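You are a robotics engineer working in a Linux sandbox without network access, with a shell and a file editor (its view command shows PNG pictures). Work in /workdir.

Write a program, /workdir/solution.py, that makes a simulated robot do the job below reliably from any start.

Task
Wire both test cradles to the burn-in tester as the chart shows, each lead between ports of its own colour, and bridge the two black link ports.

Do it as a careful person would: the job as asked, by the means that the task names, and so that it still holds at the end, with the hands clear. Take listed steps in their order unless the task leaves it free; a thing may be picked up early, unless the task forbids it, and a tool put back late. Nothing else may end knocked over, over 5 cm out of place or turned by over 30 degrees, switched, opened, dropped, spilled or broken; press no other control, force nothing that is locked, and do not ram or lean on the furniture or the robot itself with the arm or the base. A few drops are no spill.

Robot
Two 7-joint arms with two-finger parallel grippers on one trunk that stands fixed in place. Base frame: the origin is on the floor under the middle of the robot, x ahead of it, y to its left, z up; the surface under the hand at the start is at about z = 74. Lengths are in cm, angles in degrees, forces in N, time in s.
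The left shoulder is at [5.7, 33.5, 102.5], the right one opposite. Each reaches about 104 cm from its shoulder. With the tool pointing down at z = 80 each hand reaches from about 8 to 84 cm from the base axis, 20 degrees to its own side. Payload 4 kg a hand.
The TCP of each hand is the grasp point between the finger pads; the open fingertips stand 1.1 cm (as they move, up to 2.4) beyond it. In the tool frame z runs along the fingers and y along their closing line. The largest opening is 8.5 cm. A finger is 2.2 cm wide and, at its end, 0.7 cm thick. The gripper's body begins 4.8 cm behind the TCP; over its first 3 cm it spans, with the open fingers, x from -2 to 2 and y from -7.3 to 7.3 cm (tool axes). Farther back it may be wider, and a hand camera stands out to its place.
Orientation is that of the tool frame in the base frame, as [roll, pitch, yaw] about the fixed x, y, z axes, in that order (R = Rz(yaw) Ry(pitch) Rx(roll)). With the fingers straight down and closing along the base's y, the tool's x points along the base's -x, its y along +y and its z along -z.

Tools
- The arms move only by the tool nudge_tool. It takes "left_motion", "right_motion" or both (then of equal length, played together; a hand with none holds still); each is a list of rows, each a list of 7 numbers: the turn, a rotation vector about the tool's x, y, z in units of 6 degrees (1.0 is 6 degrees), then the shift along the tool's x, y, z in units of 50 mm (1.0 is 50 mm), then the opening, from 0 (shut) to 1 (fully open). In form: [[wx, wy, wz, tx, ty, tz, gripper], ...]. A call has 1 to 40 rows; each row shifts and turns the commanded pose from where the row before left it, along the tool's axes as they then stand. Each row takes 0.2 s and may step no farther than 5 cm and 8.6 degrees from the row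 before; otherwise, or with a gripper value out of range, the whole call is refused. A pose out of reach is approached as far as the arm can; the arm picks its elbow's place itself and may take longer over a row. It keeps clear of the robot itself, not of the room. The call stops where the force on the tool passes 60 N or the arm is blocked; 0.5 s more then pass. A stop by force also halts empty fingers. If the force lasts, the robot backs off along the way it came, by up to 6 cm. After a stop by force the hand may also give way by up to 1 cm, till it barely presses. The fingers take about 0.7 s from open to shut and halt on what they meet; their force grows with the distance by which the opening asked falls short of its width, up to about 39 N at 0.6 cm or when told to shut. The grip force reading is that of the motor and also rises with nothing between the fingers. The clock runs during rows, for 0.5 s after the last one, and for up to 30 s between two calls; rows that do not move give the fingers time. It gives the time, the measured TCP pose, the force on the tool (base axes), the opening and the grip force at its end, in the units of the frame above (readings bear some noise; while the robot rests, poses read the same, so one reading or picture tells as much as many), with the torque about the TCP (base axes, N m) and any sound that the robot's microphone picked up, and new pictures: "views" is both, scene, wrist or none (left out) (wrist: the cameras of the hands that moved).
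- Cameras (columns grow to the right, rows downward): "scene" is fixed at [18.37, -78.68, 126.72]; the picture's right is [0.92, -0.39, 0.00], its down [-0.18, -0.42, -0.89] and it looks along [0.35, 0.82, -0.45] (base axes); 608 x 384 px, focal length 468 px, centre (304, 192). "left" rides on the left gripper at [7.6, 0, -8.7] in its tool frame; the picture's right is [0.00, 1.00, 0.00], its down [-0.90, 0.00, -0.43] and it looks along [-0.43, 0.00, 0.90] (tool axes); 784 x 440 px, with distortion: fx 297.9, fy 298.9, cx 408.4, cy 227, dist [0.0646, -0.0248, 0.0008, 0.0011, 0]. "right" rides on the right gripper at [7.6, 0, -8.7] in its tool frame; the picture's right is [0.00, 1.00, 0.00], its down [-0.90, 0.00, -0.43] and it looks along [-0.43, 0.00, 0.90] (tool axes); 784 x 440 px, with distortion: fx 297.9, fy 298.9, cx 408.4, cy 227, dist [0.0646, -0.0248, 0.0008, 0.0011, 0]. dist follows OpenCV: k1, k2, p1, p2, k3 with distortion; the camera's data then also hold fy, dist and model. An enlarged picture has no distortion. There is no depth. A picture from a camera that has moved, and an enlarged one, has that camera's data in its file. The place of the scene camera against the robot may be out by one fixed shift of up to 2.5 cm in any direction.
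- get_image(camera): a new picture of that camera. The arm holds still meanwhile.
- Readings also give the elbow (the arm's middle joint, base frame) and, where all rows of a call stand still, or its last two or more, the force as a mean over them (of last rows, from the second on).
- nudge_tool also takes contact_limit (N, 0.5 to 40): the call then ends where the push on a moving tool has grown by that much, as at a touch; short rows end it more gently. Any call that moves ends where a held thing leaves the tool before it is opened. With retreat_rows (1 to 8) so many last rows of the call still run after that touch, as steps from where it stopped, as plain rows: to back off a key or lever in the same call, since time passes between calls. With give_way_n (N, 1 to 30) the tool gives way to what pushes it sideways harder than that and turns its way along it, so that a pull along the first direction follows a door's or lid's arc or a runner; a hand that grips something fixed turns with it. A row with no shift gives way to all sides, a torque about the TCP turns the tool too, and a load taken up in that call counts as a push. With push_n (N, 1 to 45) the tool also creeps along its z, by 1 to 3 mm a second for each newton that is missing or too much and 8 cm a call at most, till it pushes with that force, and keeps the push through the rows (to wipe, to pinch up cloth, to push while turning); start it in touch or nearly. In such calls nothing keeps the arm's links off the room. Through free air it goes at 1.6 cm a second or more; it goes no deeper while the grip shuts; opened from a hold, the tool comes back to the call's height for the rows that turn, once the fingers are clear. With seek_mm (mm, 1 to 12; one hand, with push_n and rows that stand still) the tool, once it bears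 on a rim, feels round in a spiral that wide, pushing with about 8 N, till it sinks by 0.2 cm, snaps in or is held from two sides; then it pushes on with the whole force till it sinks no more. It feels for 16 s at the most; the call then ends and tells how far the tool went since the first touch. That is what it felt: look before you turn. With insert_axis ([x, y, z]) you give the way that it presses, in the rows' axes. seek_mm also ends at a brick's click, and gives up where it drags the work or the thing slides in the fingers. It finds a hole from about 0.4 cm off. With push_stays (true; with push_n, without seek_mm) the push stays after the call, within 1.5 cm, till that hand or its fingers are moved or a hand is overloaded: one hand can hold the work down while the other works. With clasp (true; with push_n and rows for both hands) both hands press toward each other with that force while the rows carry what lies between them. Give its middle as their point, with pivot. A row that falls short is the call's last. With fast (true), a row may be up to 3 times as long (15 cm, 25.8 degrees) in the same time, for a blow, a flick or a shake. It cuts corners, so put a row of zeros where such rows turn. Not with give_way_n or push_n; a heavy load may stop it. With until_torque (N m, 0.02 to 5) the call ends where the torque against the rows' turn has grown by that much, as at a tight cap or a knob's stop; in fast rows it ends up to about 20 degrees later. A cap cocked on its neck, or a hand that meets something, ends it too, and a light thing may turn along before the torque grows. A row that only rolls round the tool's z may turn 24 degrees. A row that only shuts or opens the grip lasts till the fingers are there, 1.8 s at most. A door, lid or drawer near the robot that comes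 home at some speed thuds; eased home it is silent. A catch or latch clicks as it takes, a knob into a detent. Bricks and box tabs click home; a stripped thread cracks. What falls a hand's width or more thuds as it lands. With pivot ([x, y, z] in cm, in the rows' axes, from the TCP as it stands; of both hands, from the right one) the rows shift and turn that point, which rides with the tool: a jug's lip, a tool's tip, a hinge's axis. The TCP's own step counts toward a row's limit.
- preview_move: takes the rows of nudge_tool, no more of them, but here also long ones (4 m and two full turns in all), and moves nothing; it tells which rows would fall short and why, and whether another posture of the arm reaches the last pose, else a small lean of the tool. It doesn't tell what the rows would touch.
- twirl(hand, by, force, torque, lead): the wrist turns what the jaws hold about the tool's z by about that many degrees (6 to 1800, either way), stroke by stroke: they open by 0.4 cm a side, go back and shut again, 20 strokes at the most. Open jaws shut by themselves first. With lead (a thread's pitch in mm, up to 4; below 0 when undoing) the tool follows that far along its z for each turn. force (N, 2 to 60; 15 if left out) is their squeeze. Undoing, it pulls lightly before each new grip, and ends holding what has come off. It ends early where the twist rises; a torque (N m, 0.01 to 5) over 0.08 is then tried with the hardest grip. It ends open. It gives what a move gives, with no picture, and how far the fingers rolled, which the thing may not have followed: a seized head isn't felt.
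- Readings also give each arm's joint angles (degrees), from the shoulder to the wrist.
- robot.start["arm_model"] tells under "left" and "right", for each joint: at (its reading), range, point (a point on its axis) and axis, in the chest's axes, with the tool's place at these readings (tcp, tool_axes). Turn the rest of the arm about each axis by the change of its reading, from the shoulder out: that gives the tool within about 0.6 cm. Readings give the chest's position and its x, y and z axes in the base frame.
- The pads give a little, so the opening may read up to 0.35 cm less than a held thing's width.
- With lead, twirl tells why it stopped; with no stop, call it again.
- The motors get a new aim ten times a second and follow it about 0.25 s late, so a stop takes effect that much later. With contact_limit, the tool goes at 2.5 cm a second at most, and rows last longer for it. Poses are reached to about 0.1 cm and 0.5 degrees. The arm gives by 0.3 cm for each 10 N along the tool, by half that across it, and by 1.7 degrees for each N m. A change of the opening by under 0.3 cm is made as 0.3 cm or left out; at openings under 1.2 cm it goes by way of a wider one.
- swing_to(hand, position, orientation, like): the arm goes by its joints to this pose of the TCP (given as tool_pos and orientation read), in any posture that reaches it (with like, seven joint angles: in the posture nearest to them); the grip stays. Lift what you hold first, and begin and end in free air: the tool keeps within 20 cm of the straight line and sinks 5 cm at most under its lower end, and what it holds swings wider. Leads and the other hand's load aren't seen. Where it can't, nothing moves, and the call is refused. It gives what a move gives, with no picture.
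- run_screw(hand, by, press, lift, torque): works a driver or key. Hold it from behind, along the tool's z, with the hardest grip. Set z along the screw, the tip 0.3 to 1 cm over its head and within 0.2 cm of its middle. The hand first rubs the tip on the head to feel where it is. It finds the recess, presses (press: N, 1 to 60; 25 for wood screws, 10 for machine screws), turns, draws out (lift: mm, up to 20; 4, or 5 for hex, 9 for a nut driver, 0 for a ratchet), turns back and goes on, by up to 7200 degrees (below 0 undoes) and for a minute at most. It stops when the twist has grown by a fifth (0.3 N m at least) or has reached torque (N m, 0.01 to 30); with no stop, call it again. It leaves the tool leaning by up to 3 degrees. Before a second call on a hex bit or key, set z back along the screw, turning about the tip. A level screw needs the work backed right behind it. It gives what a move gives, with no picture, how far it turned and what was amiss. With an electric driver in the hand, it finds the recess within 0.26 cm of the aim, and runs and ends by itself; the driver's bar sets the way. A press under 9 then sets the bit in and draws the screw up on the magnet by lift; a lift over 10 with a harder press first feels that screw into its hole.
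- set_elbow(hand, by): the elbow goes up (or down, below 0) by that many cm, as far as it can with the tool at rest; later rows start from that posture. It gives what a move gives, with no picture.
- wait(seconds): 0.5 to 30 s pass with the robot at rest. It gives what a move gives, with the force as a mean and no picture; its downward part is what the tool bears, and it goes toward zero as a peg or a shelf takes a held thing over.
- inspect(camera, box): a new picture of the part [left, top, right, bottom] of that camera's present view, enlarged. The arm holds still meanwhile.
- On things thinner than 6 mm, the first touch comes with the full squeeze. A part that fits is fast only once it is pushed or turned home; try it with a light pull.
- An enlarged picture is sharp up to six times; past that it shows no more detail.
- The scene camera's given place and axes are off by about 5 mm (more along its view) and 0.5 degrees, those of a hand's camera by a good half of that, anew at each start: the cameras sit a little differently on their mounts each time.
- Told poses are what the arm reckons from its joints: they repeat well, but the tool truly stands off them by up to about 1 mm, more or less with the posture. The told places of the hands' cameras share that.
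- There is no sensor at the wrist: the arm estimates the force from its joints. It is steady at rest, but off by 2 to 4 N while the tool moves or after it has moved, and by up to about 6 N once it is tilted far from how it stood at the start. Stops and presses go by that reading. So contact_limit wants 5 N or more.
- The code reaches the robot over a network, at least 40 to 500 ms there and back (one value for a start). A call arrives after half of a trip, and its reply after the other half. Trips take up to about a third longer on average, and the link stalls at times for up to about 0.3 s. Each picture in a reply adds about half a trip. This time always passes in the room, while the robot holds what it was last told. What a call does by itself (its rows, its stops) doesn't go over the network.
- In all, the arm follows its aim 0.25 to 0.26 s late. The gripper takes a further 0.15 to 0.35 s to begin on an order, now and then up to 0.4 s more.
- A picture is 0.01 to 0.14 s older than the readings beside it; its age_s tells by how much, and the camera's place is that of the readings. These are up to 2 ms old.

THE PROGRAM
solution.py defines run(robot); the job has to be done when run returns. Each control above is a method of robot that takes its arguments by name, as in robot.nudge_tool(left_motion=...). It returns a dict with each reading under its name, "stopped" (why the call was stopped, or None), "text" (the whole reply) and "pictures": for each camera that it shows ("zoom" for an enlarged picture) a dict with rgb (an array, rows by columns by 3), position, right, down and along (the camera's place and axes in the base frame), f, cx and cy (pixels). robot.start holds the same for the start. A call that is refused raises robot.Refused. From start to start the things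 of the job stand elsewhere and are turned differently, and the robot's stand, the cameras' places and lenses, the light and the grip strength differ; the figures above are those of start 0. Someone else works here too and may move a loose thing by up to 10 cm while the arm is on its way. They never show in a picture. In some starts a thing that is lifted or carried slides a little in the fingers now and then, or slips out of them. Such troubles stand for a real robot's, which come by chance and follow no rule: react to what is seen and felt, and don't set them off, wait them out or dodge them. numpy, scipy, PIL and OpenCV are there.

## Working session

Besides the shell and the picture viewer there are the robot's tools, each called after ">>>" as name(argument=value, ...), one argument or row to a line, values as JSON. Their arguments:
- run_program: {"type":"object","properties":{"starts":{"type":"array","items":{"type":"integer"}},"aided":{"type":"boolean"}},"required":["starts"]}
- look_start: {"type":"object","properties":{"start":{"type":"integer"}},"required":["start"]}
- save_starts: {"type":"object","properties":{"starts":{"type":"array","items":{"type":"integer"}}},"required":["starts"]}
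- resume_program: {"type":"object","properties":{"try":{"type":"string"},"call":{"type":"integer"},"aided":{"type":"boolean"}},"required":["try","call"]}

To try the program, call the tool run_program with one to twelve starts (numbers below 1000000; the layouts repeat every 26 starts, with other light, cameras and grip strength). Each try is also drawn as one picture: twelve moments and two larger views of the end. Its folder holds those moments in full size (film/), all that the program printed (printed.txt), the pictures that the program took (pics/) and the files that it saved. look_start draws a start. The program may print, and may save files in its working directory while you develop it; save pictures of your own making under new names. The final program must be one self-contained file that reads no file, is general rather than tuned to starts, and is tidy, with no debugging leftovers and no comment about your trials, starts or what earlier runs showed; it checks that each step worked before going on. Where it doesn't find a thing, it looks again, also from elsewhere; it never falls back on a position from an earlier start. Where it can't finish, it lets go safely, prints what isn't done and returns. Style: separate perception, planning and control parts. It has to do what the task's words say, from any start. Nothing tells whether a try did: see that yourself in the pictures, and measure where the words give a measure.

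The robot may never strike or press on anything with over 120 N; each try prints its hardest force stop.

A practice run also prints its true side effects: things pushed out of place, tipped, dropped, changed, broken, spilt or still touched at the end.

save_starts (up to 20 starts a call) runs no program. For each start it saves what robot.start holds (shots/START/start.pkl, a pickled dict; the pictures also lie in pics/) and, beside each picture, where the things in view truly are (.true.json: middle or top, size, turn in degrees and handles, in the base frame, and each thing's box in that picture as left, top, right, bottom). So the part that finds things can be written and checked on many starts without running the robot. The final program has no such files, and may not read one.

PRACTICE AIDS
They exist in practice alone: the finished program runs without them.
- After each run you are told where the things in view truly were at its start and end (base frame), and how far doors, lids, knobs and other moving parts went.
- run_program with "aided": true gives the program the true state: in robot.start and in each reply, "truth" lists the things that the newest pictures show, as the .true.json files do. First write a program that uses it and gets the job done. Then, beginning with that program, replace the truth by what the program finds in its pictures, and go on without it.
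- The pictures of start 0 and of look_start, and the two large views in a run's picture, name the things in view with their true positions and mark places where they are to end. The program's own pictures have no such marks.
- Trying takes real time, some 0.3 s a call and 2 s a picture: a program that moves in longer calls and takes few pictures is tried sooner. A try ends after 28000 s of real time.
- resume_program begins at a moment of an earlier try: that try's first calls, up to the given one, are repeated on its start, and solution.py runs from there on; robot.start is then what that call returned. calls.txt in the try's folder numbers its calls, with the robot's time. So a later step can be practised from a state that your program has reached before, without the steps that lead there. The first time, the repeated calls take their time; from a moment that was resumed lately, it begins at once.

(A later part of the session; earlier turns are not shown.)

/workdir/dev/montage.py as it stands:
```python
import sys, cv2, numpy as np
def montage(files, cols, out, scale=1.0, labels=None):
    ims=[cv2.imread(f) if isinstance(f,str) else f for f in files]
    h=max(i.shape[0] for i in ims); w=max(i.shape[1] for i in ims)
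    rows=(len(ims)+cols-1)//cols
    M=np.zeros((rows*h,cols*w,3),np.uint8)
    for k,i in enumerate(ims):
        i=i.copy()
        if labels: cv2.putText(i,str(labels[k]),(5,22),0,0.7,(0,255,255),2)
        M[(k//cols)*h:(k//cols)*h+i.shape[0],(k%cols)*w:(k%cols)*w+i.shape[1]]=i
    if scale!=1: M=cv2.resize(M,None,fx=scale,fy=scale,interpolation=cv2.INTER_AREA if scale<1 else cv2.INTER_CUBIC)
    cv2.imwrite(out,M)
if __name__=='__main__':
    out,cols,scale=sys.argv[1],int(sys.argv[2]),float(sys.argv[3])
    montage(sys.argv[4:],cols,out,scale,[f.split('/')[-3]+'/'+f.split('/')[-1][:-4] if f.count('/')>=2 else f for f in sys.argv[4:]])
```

View /workdir/view/m1.png

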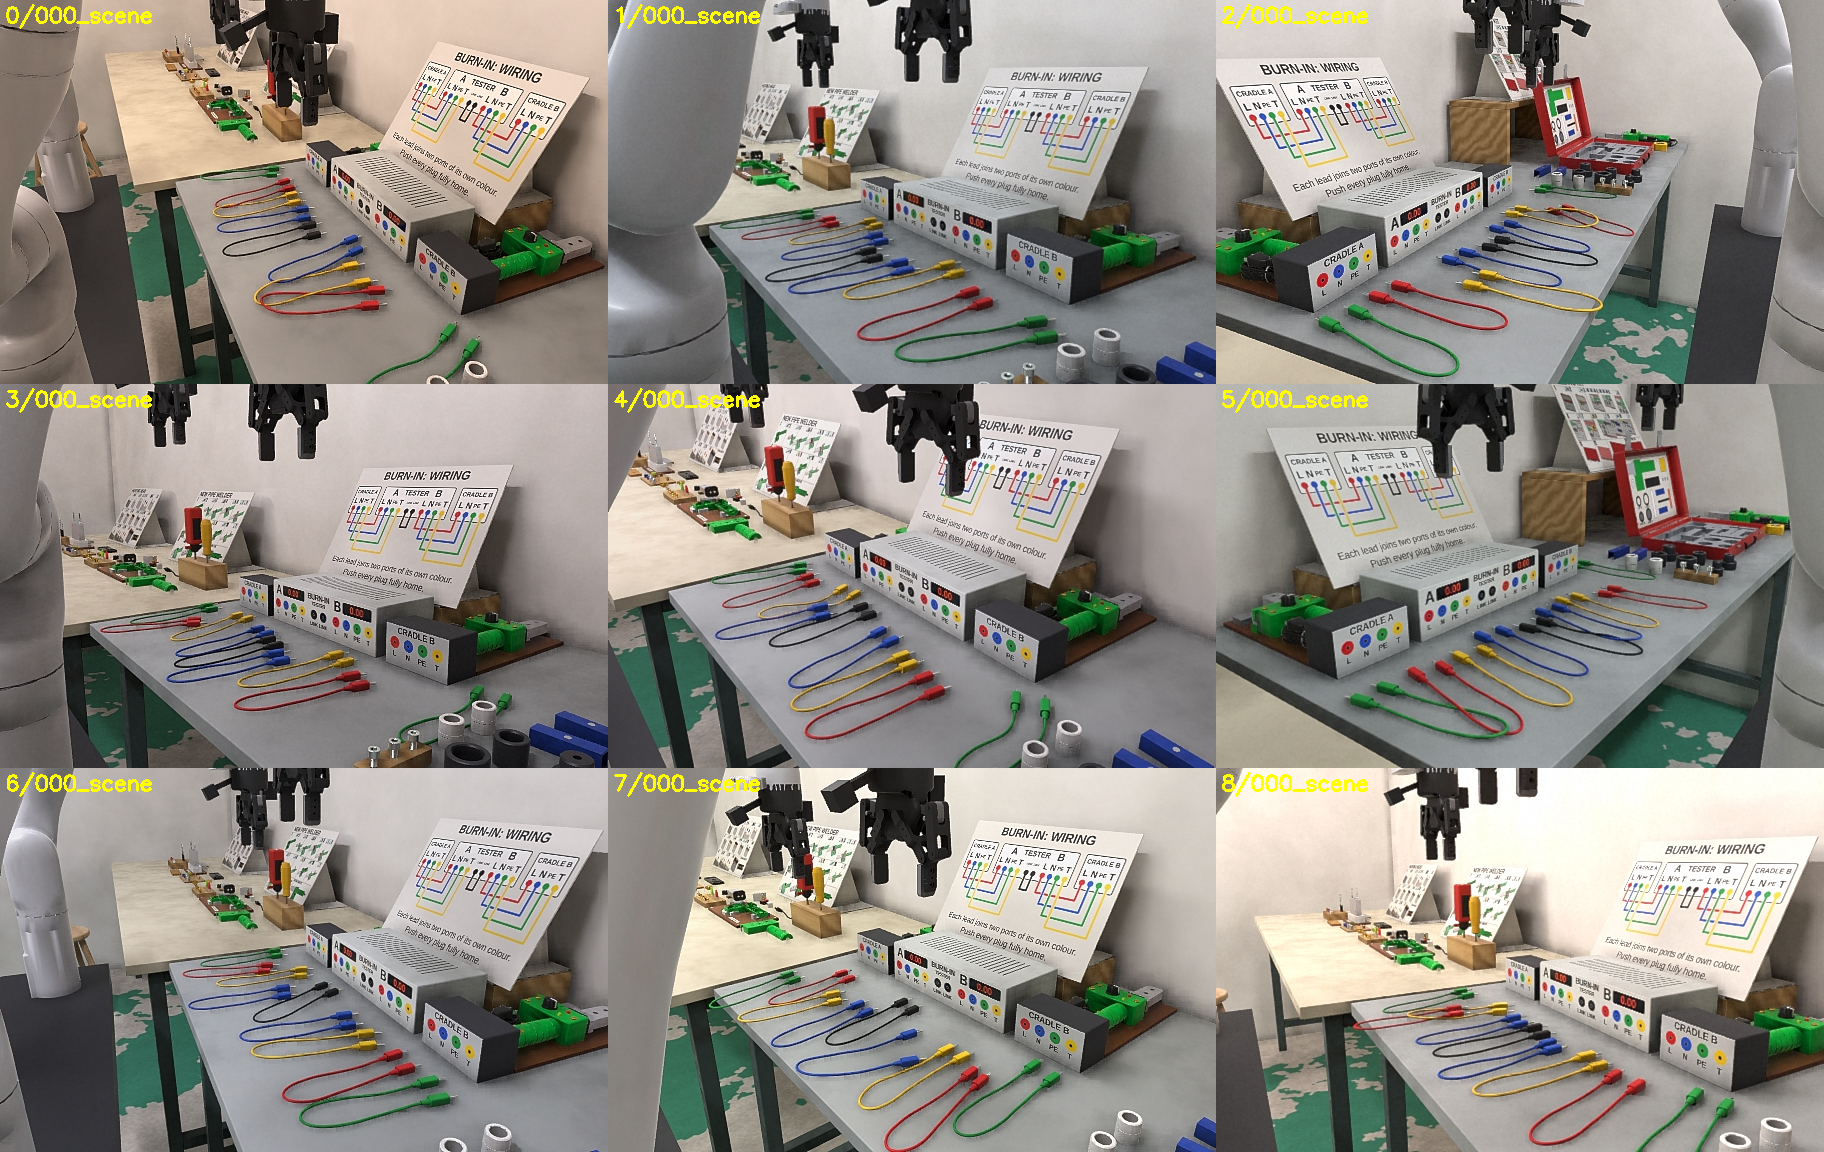

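View /workdir/view/m2.png

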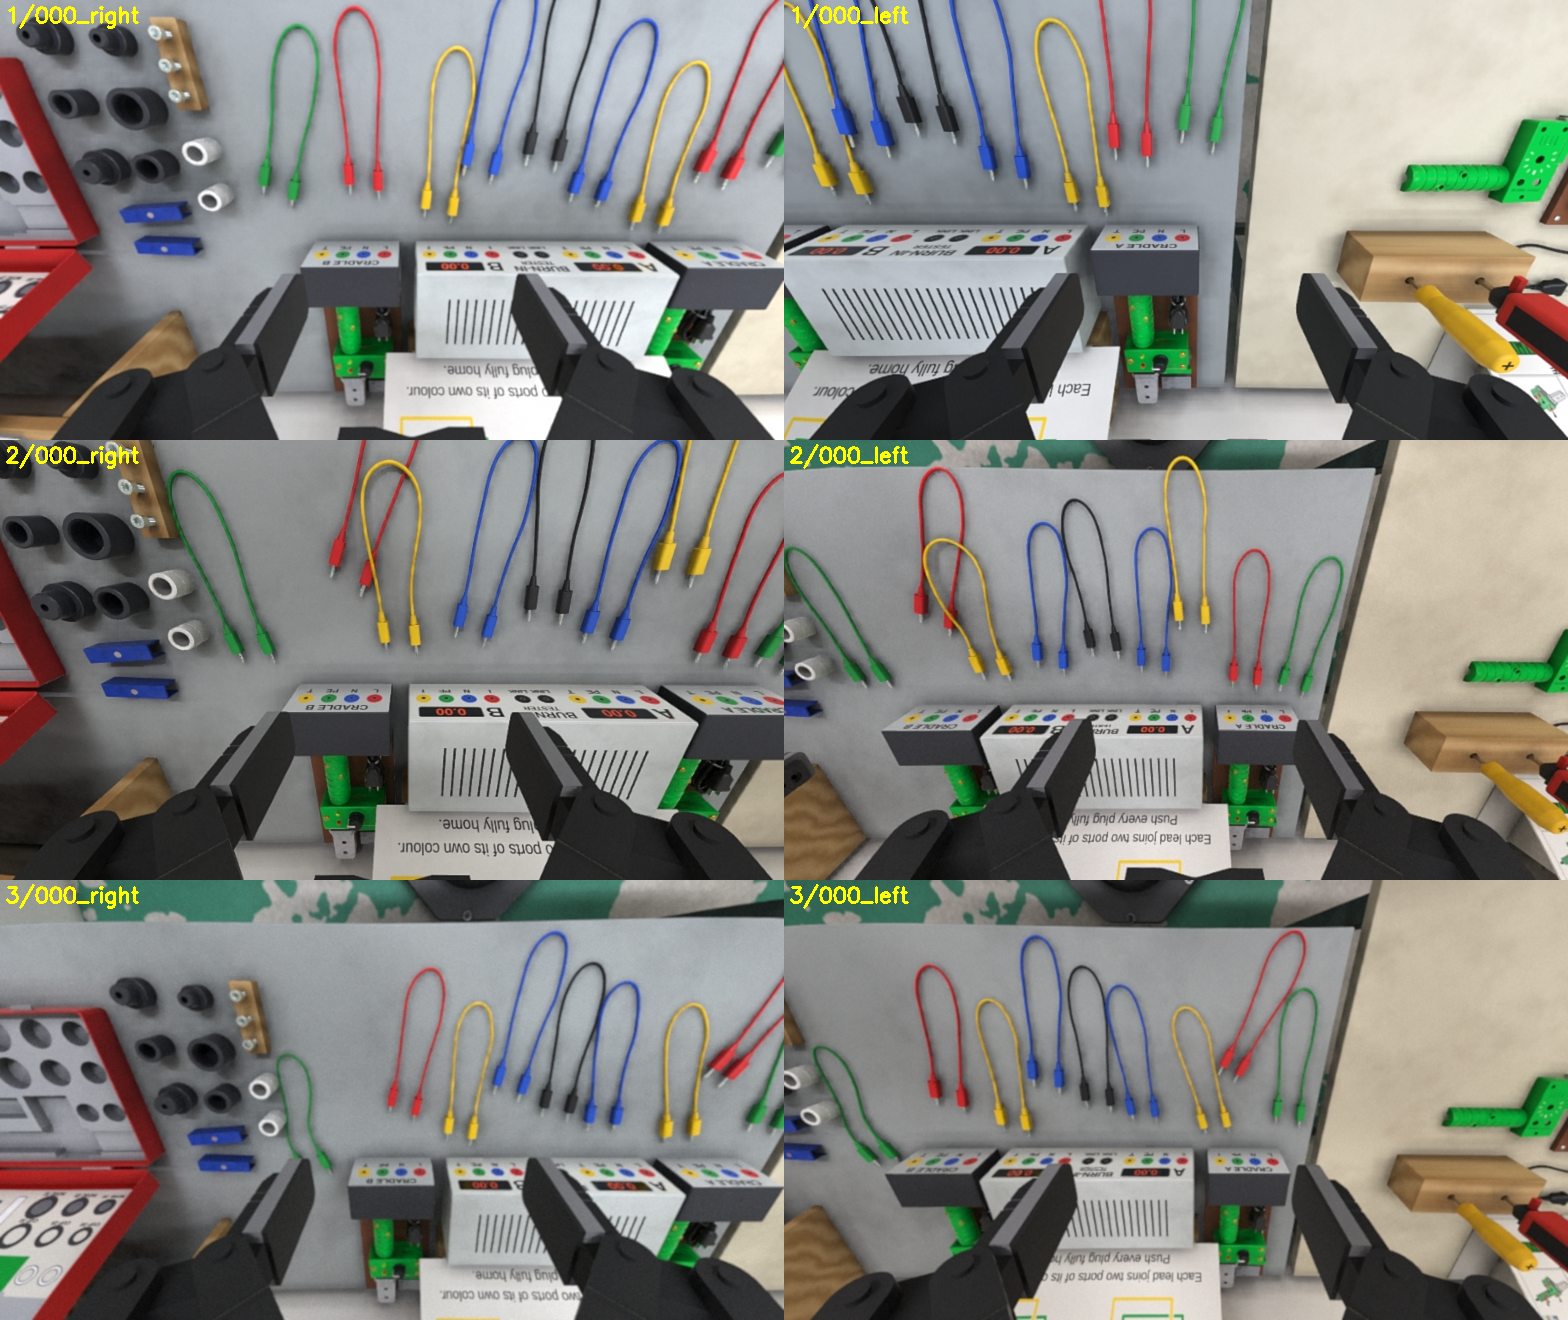

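```bash
cd /workdir; python3 dev/montage.py view/m1.png 3 1 shots/{9,10,11,12,13,14,15,16,17}/pics/000_scene.png; python3 dev/montage.py view/m2.png 3 1 shots/{18,19,20,21,22,23,24,25}/pics/000_scene.png
python3 - <<'E'
import pickle, json, numpy as np
for s in range(26):
    d=pickle.load(open(f'shots/{s}/start.pkl','rb'))
    print(s, d['left_tool_pos'], d['right_tool_pos'], d['left_orientation'], d['chest position'], d['pictures']['scene']['position'], d['pictures']['left']['f'], d['pictures']['right']['f'], d['pictures']['left']['rgb'].shape)
    names={}
    for c in ('left','right','scene'):
        for t in json.load(open(f'shots/{s}/pics/000_{c}.true.json'))['things']:
            names[(t['name'],tuple(t['centre']))]=t
    print('    ',len(names), sorted(set(n for n,_ in names)), sorted(set(t.get('foot_top_z',[0])[0] for t in names.values())))
E
```

```text
0 [41.95, 18.92, 110.74] [41.39, -19.96, 107.75] [-179.9, 0.0, 180.0] [0.0, 0.02, 102.48] [ 18.37 -78.68 126.72] 297.9 297.9 (440, 784, 3)
     16 ['blue test lead', 'blue test plug', 'green test lead', 'green test plug', 'red test lead', 'red test plug', 'yellow test lead', 'yellow test plug'] [0, 74.0]
1 [48.65, 39.62, 104.46] [45.1, -9.06, 106.46] [180.0, 0.1, -180.0] [0.01, 0.0, 102.5] [  4.41 -67.64 107.58] 297.9 297.9 (440, 784, 3)
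     16 ['blue test lead', 'blue test plug', 'green test lead', 'green test plug', 'red test lead', 'red test plug', 'yellow test lead', 'yellow test plug'] [0, 74.0]
2 [44.01, 13.53, 109.87] [51.1, -18.33, 103.47] [-180.0, 0.1, 180.0] [0.01, -0.01, 102.46] [ 15.16  71.65 110.07] 297.9 297.9 (440, 784, 3)
     16 ['blue test lead', 'blue test plug', 'green test lead', 'green test plug', 'red test lead', 'red test plug', 'yellow test lead', 'yellow test plug'] [0, 74.0]
3 [41.68, 19.38, 112.31] [41.92, -18.81, 108.61] [180.0, 0.0, -180.0] [0.0, 0.01, 102.47] [  2.94 -76.35 106.18] 297.9 297.9 (440, 784, 3)
     16 ['blue test lead', 'blue test plug', 'green test lead', 'green test plug', 'red test lead', 'red test plug', 'yellow test lead', 'yellow test plug'] [0, 74.0]
4 [42.52, 17.51, 109.97] [50.06, -21.13, 105.31] [180.0, 0.0, -180.0] [-0.0, -0.0, 102.47] [  8.4  -70.27 120.02] 297.9 297.9 (440, 784, 3)
     16 ['blue test lead', 'blue test plug', 'green test lead', 'green test plug', 'red test lead', 'red test plug', 'yellow test lead', 'yellow test plug'] [0, 74.0]
5 [48.67, 24.19, 103.4] [42.45, -17.72, 107.79] [-180.0, 0.1, 179.8] [0.01, 0.01, 102.49] [  3.52  72.83 109.56] 297.9 297.9 (440, 784, 3)
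     16 ['blue test lead', 'blue test plug', 'green test lead', 'green test plug', 'red test lead', 'red test plug', 'yellow test lead', 'yellow test plug'] [0, 74.0]
6 [48.1, 25.18, 103.74] [44.94, -9.62, 110.64] [180.0, 0.0, 179.9] [-0.0, 0.01, 102.47] [ 20.22 -71.63 114.75] 297.9 297.9 (440, 784, 3)
     16 ['blue test lead', 'blue test plug', 'green test lead', 'green test plug', 'red test lead', 'red test plug', 'yellow test lead', 'yellow test plug'] [0, 74.0]
7 [46.98, 27.29, 101.8] [44.71, -10.85, 105.92] [-180.0, 0.0, 180.0] [-0.01, 0.01, 102.49] [  9.21 -55.8  118.47] 297.9 297.9 (440, 784, 3)
     16 ['blue test lead', 'blue test plug', 'green test lead', 'green test plug', 'red test lead', 'red test plug', 'yellow test lead', 'yellow test plug'] [0, 74.0]
8 [49.47, 22.5, 105.02] [42.26, -18.1, 111.74] [179.9, 0.0, -180.0] [0.01, 0.0, 102.49] [ 13.98 -71.97 105.64] 297.9 297.9 (440, 784, 3)
     16 ['blue test lead', 'blue test plug', 'green test lead', 'green test plug', 'red test lead', 'red test plug', 'yellow test lead', 'yellow test plug'] [0, 74.0]
9 [42.7, 33.64, 109.73] [45.5, -6.51, 106.93] [-180.0, 0.0, 180.0] [0.0, 0.0, 102.47] [ -0.45  65.92 124.71] 297.9 297.9 (440, 784, 3)
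     16 ['blue test lead', 'blue test plug', 'green test lead', 'green test plug', 'red test lead', 'red test plug', 'yellow test lead', 'yellow test plug'] [0, 74.0]
10 [52.02, 15.75, 103.43] [40.0, -22.61, 111.34] [180.0, 0.0, 180.0] [-0.01, -0.02, 102.49] [ -4.25 -67.92 123.13] 297.9 297.9 (440, 784, 3)
     16 ['blue test lead', 'blue test plug', 'green test lead', 'green test plug', 'red test lead', 'red test plug', 'yellow test lead', 'yellow test plug'] [0, 74.0]
11 [48.19, 40.1, 104.61] [44.86, -10.1, 111.24] [180.0, 0.0, 179.9] [0.02, -0.0, 102.5] [ 27.48  87.72 123.55] 297.9 297.9 (440, 784, 3)
     16 ['blue test lead', 'blue test plug', 'green test lead', 'green test plug', 'red test lead', 'red test plug', 'yellow test lead', 'yellow test plug'] [0, 74.0]
12 [52.3, 30.84, 105.39] [53.05, -11.65, 102.05] [180.0, 0.0, 180.0] [-0.01, -0.01, 102.48] [ 15.85  76.28 107.46] 297.9 297.9 (440, 784, 3)
     16 ['blue test lead', 'blue test plug', 'green test lead', 'green test plug', 'red test lead', 'red test plug', 'yellow test lead', 'yellow test plug'] [0, 74.0]
13 [46.48, 28.13, 104.77] [43.47, -14.95, 111.8] [180.0, 0.0, -180.0] [0.0, -0.01, 102.48] [ 25.86 -68.73 124.97] 297.9 297.9 (440, 784, 3)
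     16 ['blue test lead', 'blue test plug', 'green test lead', 'green test plug', 'red test lead', 'red test plug', 'yellow test lead', 'yellow test plug'] [0, 74.0]
14 [43.7, 32.29, 106.93] [44.12, -12.9, 105.34] [-180.0, 0.0, -180.0] [-0.01, -0.01, 102.49] [ 12.72 -92.14 134.17] 297.9 297.9 (440, 784, 3)
     16 ['blue test lead', 'blue test plug', 'green test lead', 'green test plug', 'red test lead', 'red test plug', 'yellow test lead', 'yellow test plug'] [0, 73.9, 74.0]
15 [41.26, 20.24, 112.18] [43.85, -13.94, 112.45] [180.0, 0.0, -180.0] [-0.01, 0.0, 102.48] [  8.4   70.56 117.4 ] 297.9 297.9 (440, 784, 3)
     16 ['blue test lead', 'blue test plug', 'green test lead', 'green test plug', 'red test lead', 'red test plug', 'yellow test lead', 'yellow test plug'] [0, 74.0]
16 [49.12, 23.22, 102.0] [52.31, -25.01, 101.69] [180.0, 0.0, -180.0] [0.02, 0.0, 102.47] [ 21.71  73.25 105.33] 297.9 297.9 (440, 784, 3)
     16 ['blue test lead', 'blue test plug', 'green test lead', 'green test plug', 'red test lead', 'red test plug', 'yellow test lead', 'yellow test plug'] [0, 74.0]
17 [49.55, 22.36, 102.1] [48.2, -25.22, 107.41] [-180.0, 0.1, 179.9] [-0.0, -0.0, 102.48] [  7.57 -68.85 110.51] 297.9 297.9 (440, 784, 3)
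     16 ['blue test lead', 'blue test plug', 'green test lead', 'green test plug', 'red test lead', 'red test plug', 'yellow test lead', 'yellow test plug'] [0, 74.0]
18 [50.14, 20.92, 102.84] [48.52, -24.59, 105.16] [-180.0, 0.0, 180.0] [0.01, 0.01, 102.49] [  4.68  64.03 111.71] 297.9 297.9 (440, 784, 3)
     16 ['blue test lead', 'blue test plug', 'green test lead', 'green test plug', 'red test lead', 'red test plug', 'yellow test lead', 'yellow test plug'] [0, 73.9, 74.0]
19 [49.65, 22.05, 104.66] [42.55, -17.41, 110.95] [179.9, 0.0, -180.0] [0.0, 0.01, 102.48] [ 21.91  81.26 112.42] 297.9 297.9 (440, 784, 3)
     16 ['blue test lead', 'blue test plug', 'green test lead', 'green test plug', 'red test lead', 'red test plug', 'yellow test lead', 'yellow test plug'] [0, 73.9, 74.0]
20 [46.75, 27.73, 104.68] [45.28, -8.18, 104.11] [180.0, 0.0, -180.0] [0.0, 0.01, 102.47] [  3.61 -69.35 109.73] 297.9 297.9 (440, 784, 3)
     16 ['blue test lead', 'blue test plug', 'green test lead', 'green test plug', 'red test lead', 'red test plug', 'yellow test lead', 'yellow test plug'] [0, 74.0]
21 [50.38, 20.53, 102.88] [42.09, -18.49, 107.89] [-180.0, 0.1, -179.9] [-0.01, 0.01, 102.49] [ 14.18 -70.5  112.55] 297.9 297.9 (440, 784, 3)
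     16 ['blue test lead', 'blue test plug', 'green test lead', 'green test plug', 'red test lead', 'red test plug', 'yellow test lead', 'yellow test plug'] [0, 74.0]
22 [42.23, 18.19, 106.65] [50.59, -19.82, 103.19] [180.0, 0.0, 180.0] [0.01, 0.0, 102.48] [ 25.39 -77.58 125.72] 297.9 297.9 (440, 784, 3)
     16 ['blue test lead', 'blue test plug', 'green test lead', 'green test plug', 'red test lead', 'red test plug', 'yellow test lead', 'yellow test plug'] [0, 73.9, 74.0]
23 [47.72, 32.2, 105.34] [44.5, -11.56, 105.85] [180.0, 0.1, 180.0] [-0.01, -0.01, 102.48] [  2.26  70.19 109.08] 297.9 297.9 (440, 784, 3)
     16 ['blue test lead', 'blue test plug', 'green test lead', 'green test plug', 'red test lead', 'red test plug', 'yellow test lead', 'yellow test plug'] [0, 74.0]
24 [45.95, 28.98, 108.29] [44.58, -11.31, 105.96] [180.0, 0.0, 180.0] [-0.0, -0.02, 102.5] [ 12.62  73.82 117.99] 297.9 297.9 (440, 784, 3)
     16 ['blue test lead', 'blue test plug', 'green test lead', 'green test plug', 'red test lead', 'red test plug', 'yellow test lead', 'yellow test plug'] [0, 74.0]
25 [49.06, 23.35, 105.82] [50.39, -20.42, 103.58] [-180.0, 0.0, -180.0] [0.0, -0.0, 102.46] [ 41.71  78.33 124.53] 297.9 297.9 (440, 784, 3)
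     16 ['blue test lead', 'blue test plug', 'green test lead', 'green test plug', 'red test lead', 'red test plug', 'yellow test lead', 'yellow test plug'] [0, 74.0]
```

View /workdir/view/m1.png

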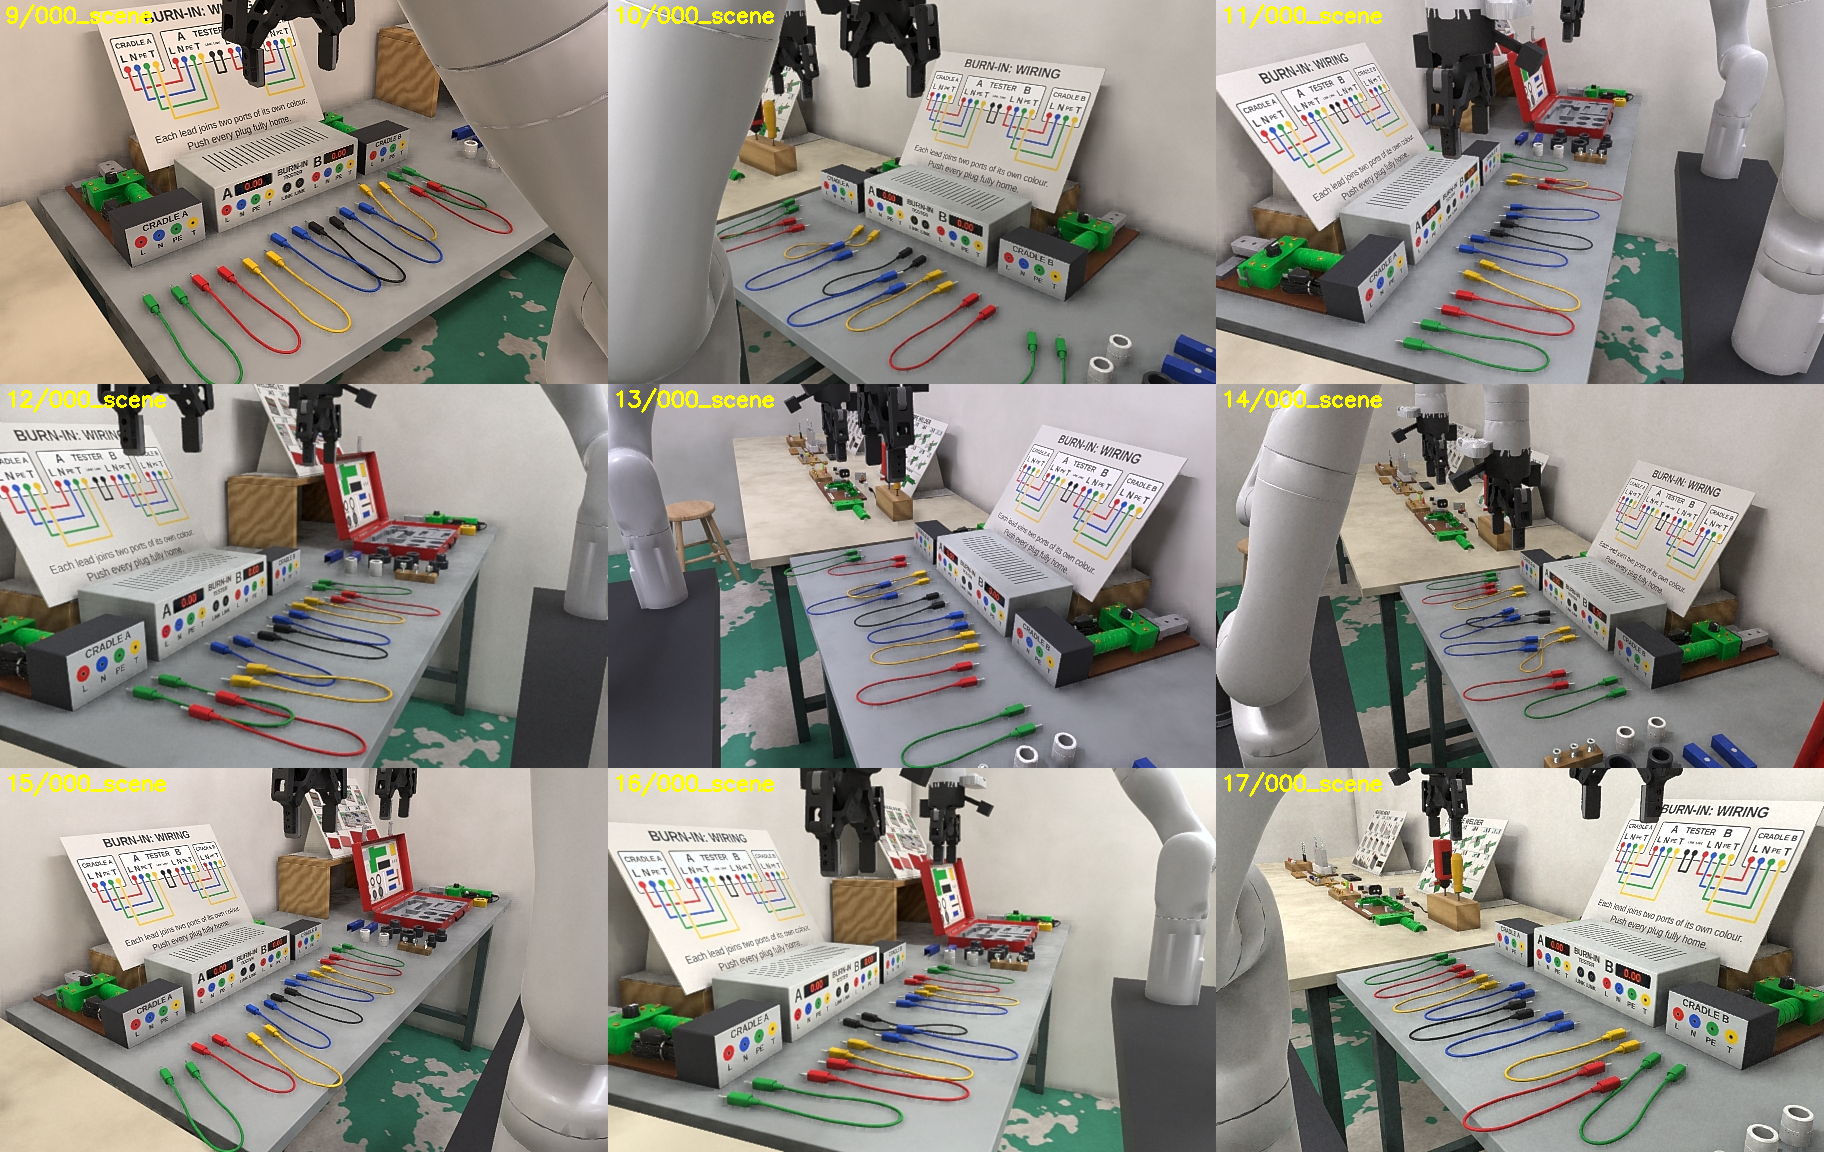

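View /workdir/view/m2.png

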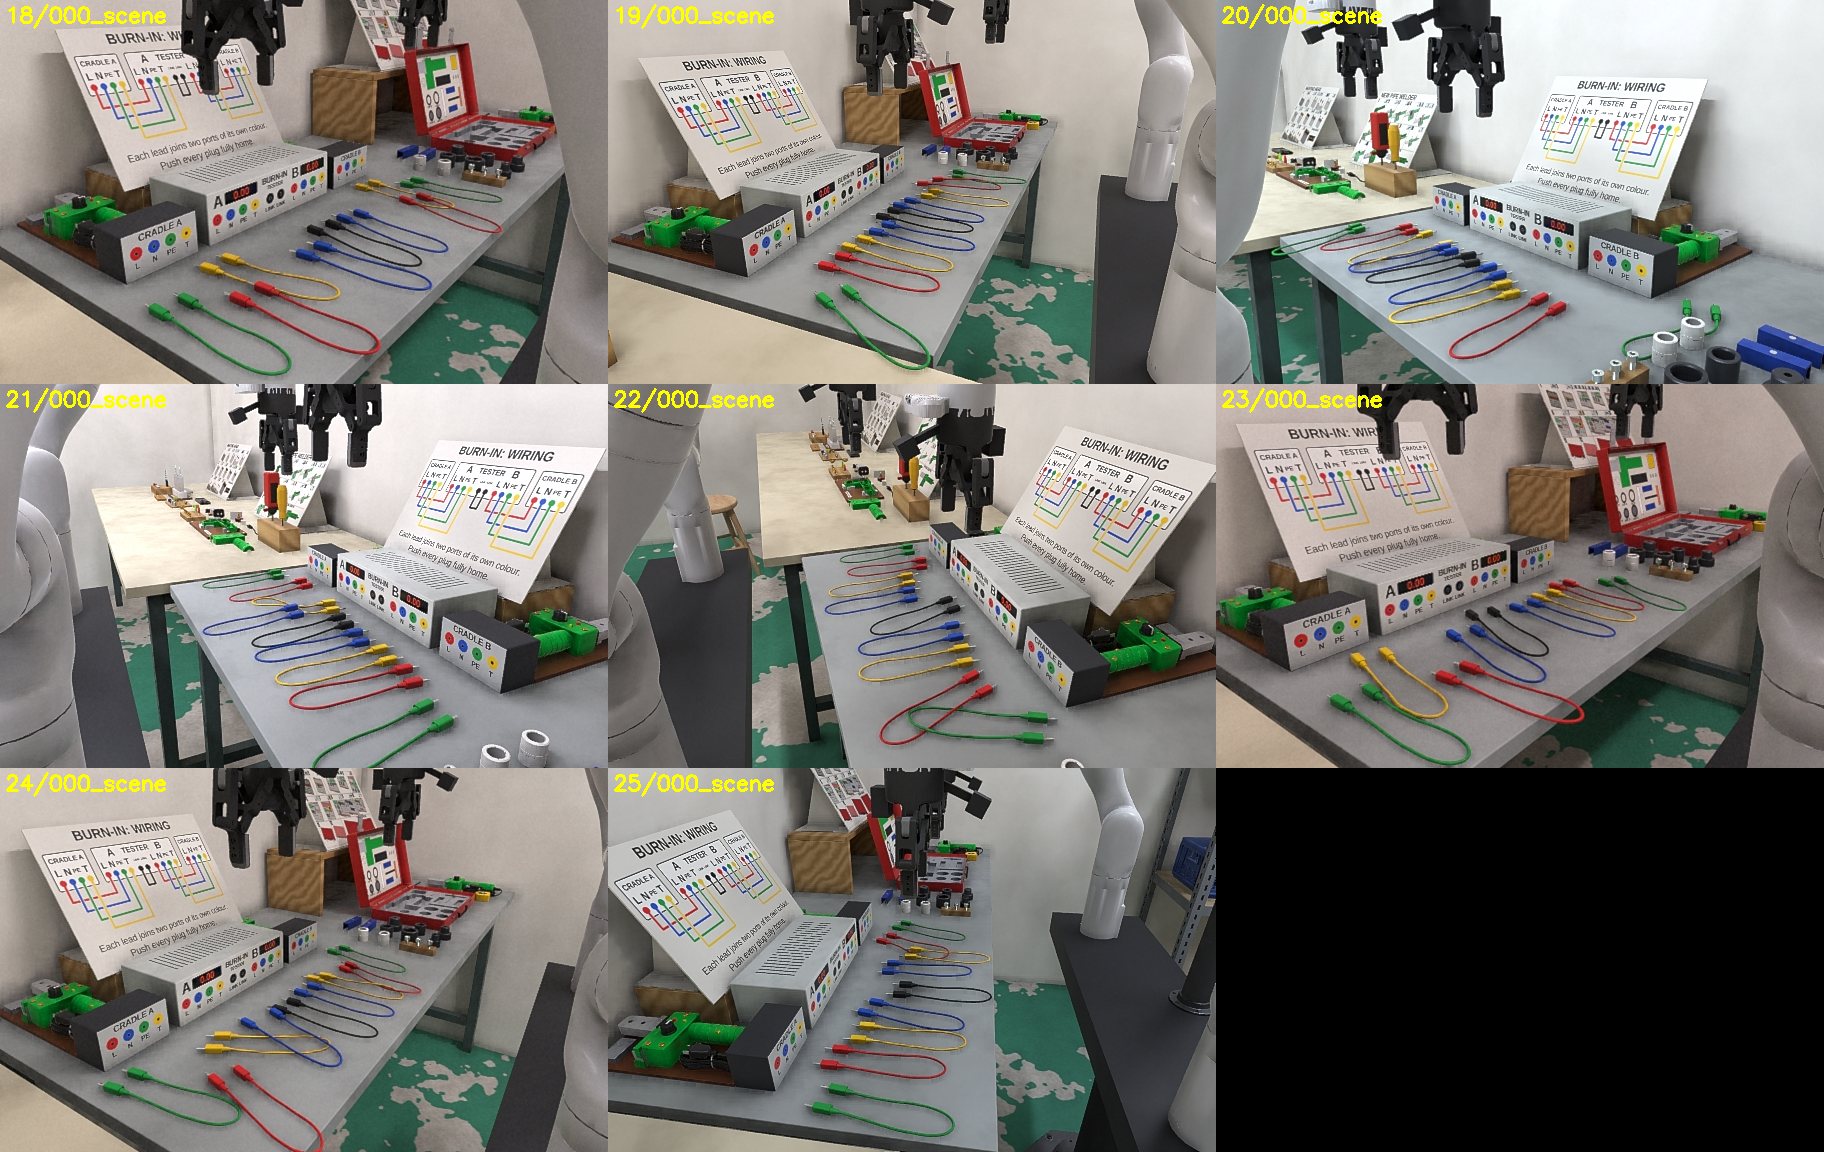

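```bash
cd /workdir; cat > dev/cam.py <<'E'
import numpy as np, cv2, json
def load(png):
    j=json.load(open(png[:-4]+'.json')); j={k:(np.array(v) if isinstance(v,list) else v) for k,v in j.items()}
    j['rgb']=cv2.imread(png)[:,:,::-1].copy(); return j
def project(p,P):
    d=np.asarray(P,float)-p['position']
    z=d@p['along']; x=d@p['right']/z; y=d@p['down']/z
    if 'dist' in p:
        k1,k2,p1,p2,k3=p['dist']; r2=x*x+y*y; g=1+k1*r2+k2*r2**2+k3*r2**3
        x,y=x*g+2*p1*x*y+p2*(r2+2*x*x), y*g+p1*(r2+2*y*y)+2*p2*x*y
    return np.stack([p['cx']+p['f']*x,p['cy']+p.get('fy',p['f'])*y],-1)
def top(p,z=74.6,xr=(28,72),yr=(-50,50),res=8):
    xs=np.arange(xr[1],xr[0],-1/res); ys=np.arange(yr[1],yr[0],-1/res)
    X,Y=np.meshgrid(xs,ys,indexing='ij'); uv=project(p,np.stack([X,Y,np.full_like(X,z)],-1)).astype(np.float32)-0.5
    return cv2.remap(p['rgb'],uv[...,0],uv[...,1],cv2.INTER_LINEAR)
E
python3 - <<'E'
import sys; sys.path.insert(0,'dev')
from cam import *; from montage import *
ims=[]
for s in range(26):
    l=top(load(f'shots/{s}/pics/000_left.png'),res=6); r=top(load(f'shots/{s}/pics/000_right.png'),res=6)
    l[:,300:]=r[:,300:]
    ims.append(l[:,:,::-1].copy())
montage(ims[:15],3,'view/m1.png',labels=range(15)); montage(ims[15:],3,'view/m2.png',labels=range(15,26))
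E
```

```text
(no output)
```

View /workdir/view/m1.png

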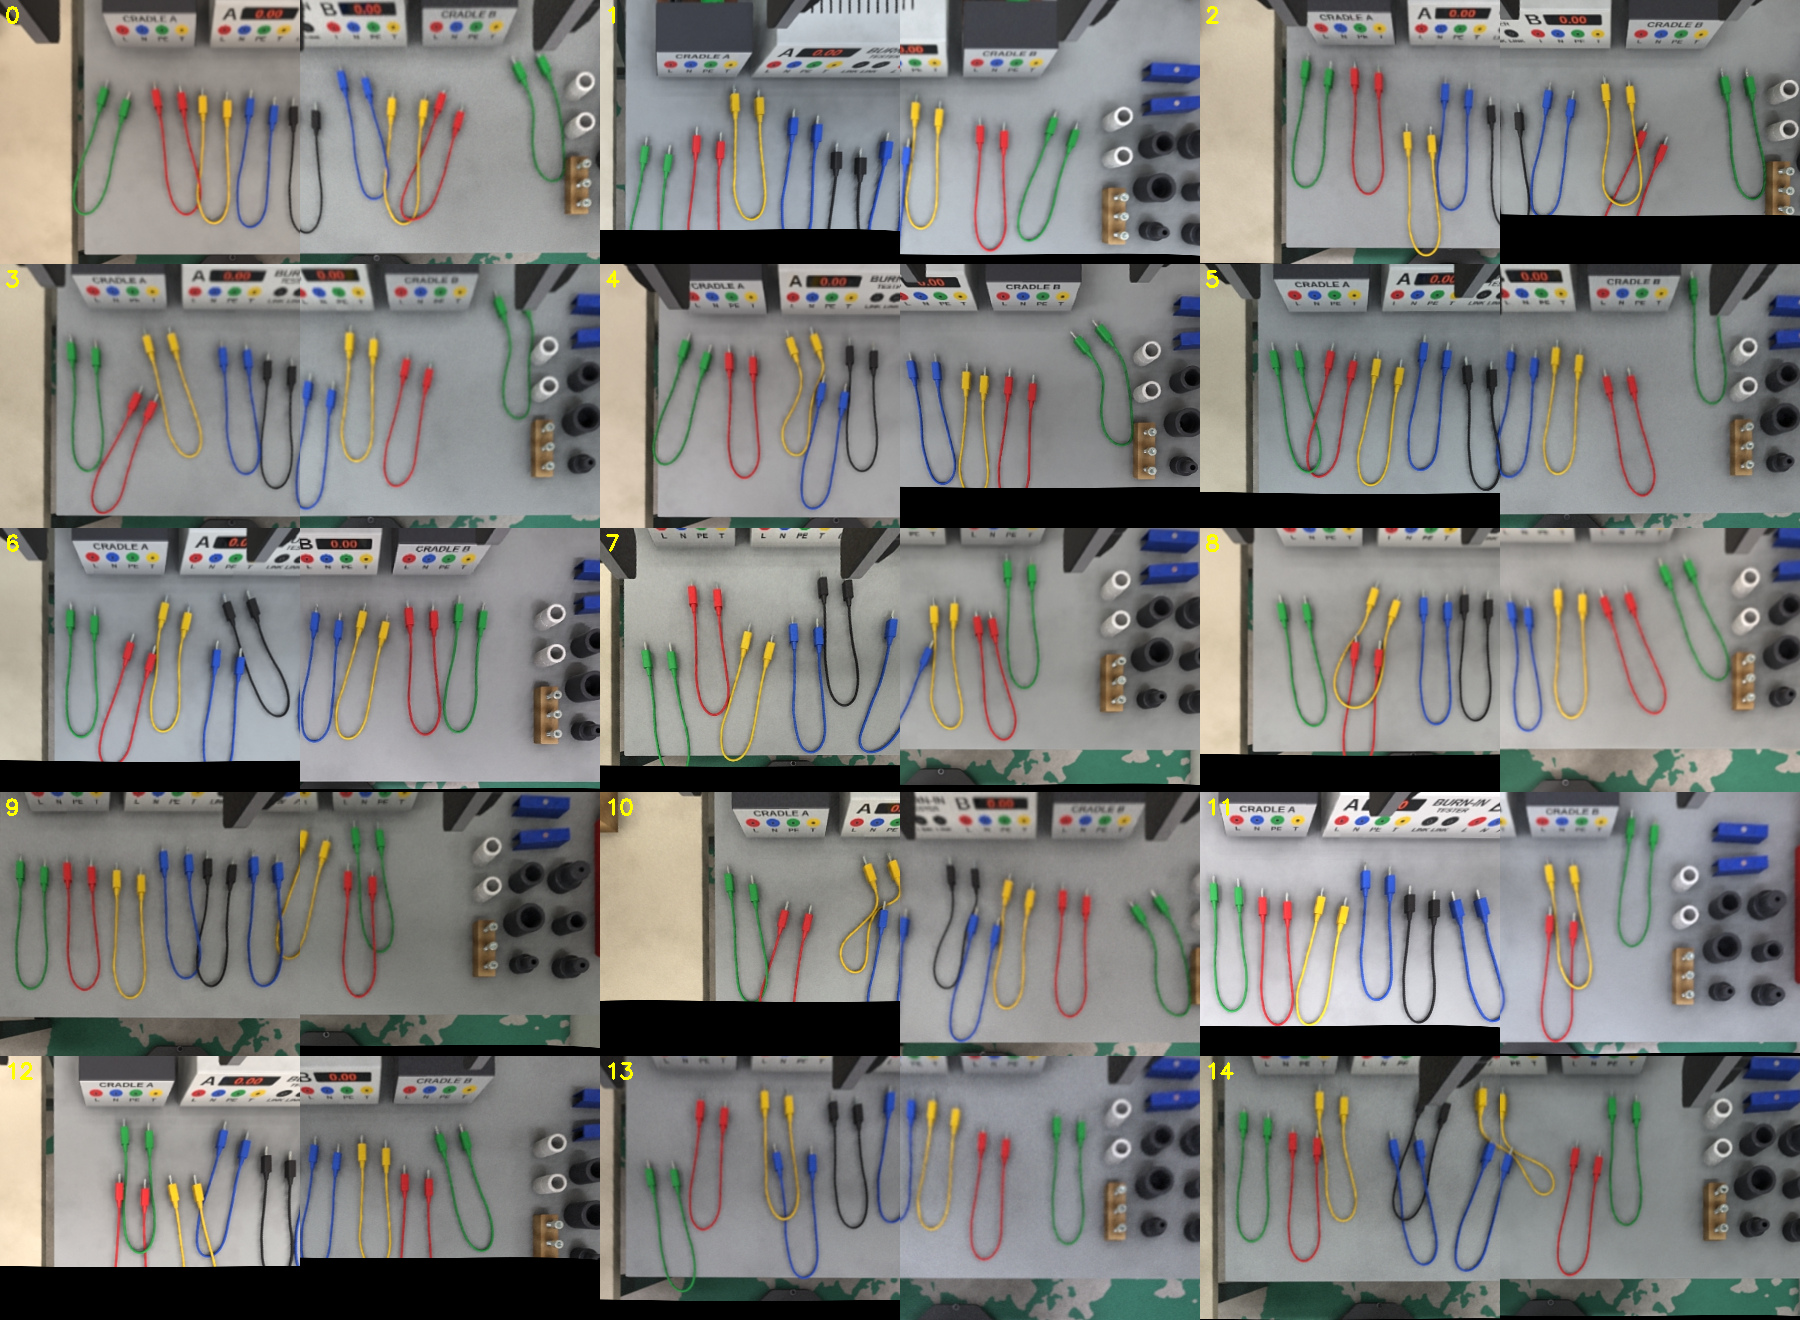

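View /workdir/view/m2.png

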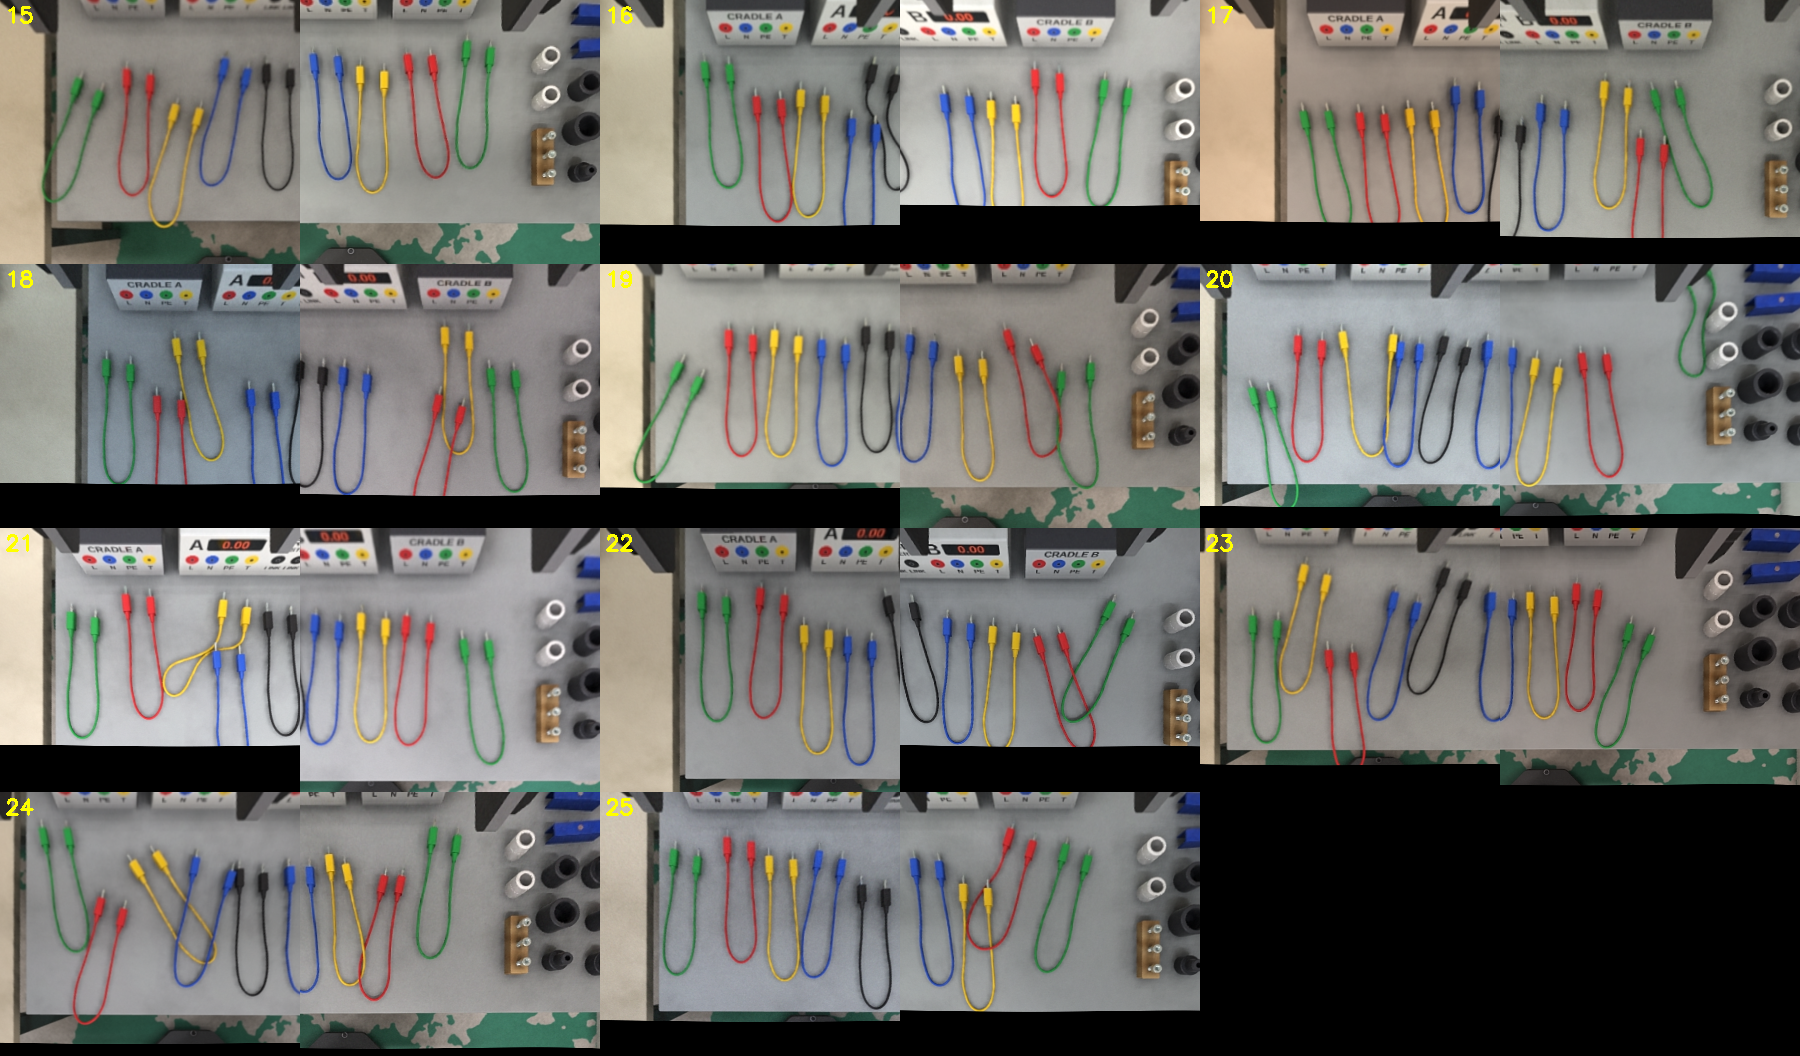

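```bash
cd /workdir; cat > dev/base.py <<'E'
import numpy as np, cv2, time
from scipy.spatial.transform import Rotation as Rot

def rot_of(r, hand):
    return Rot.from_euler('xyz', r[hand+'_orientation'], degrees=True).as_matrix()
def pos_of(r, hand):
    return np.array(r[hand+'_tool_pos'], float)
def down(yaw=0, tilt=0):
    return Rot.from_euler('z', yaw, degrees=True).as_matrix() @ Rot.from_euler('y', -tilt, degrees=True).as_matrix() @ np.diag([-1.,1,-1])
def rows_to(p0,R0,p1,R1,g,step=4.5,turn=8.0):
    rv=Rot.from_matrix(R0.T@R1).as_rotvec(degrees=True)
    n=int(max(1,np.ceil(np.linalg.norm(p1-p0)/step),np.ceil(np.linalg.norm(rv)/turn)))
    rows=[]; R=R0; dR=Rot.from_rotvec(rv/n,degrees=True).as_matrix()
    for i in range(n):
        rows.append([*(rv/n/6).tolist(),*(R.T@(p1-p0)/n/5).tolist(),float(g)]); R=R@dR
    return rows
class Bot:
    def __init__(s,robot):
        s.robot=robot; s.r=robot.start; s.g={h:min(1,robot.start[h+'_gripper_width']/8.5) for h in('left','right')}
    def go(s,hand,p,R=None,g=None,step=4.5,**kw):
        if g is not None: s.g[hand]=g
        R0=rot_of(s.r,hand); R=R0 if R is None else R
        rows=rows_to(pos_of(s.r,hand),R0,np.array(p,float),R,s.g[hand],step)
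        s.r=s.robot.nudge_tool(**{hand+'_motion':rows},**kw)
        r=s.r
        print('go',hand,np.round(p,2),'->',r[hand+'_tool_pos'],r[hand+'_orientation'],'F',r[hand+'_ft_force'],'w',r[hand+'_gripper_width'],r[hand+'_gripper_force'],'t',r['clock'],r['stopped'])
        return r
E
cat dev/base.py > solution.py; cat >> solution.py <<'E'
def run(robot):
    b=Bot(robot)
    t=time.time()
    r=b.go('right',[55.1,-23.4,86],down(),g=0.3,views='both'); print(r['text']); print(time.time()-t)
    r=b.go('right',[55.1,-23.4,80],down(-18),g=0.3,views='wrist')
    robot.inspect(camera='right',box=[310,200,510,400])
    robot.inspect(camera='scene',box=[320,220,430,330])
    robot.inspect(camera='scene',box=[280,120,480,330])
    r=b.go('right',[60,-20,82],down(0,30),g=0.15,views='both')
    r=robot.inspect(camera='right',box=[260,170,560,400]); print(r['text']); print({k:v for k,v in r['pictures']['zoom'].items() if k!='rgb'})
    robot.inspect(camera='scene',box=[300,170,500,330])
    r=b.go('right',[56,-10,86],down(0,30),g=1,views='wrist')
    r=b.go('right',[56,0,86],down(0,30),g=1,views='wrist')
    print(time.time()-t)
E
```

```text
(no output)
```

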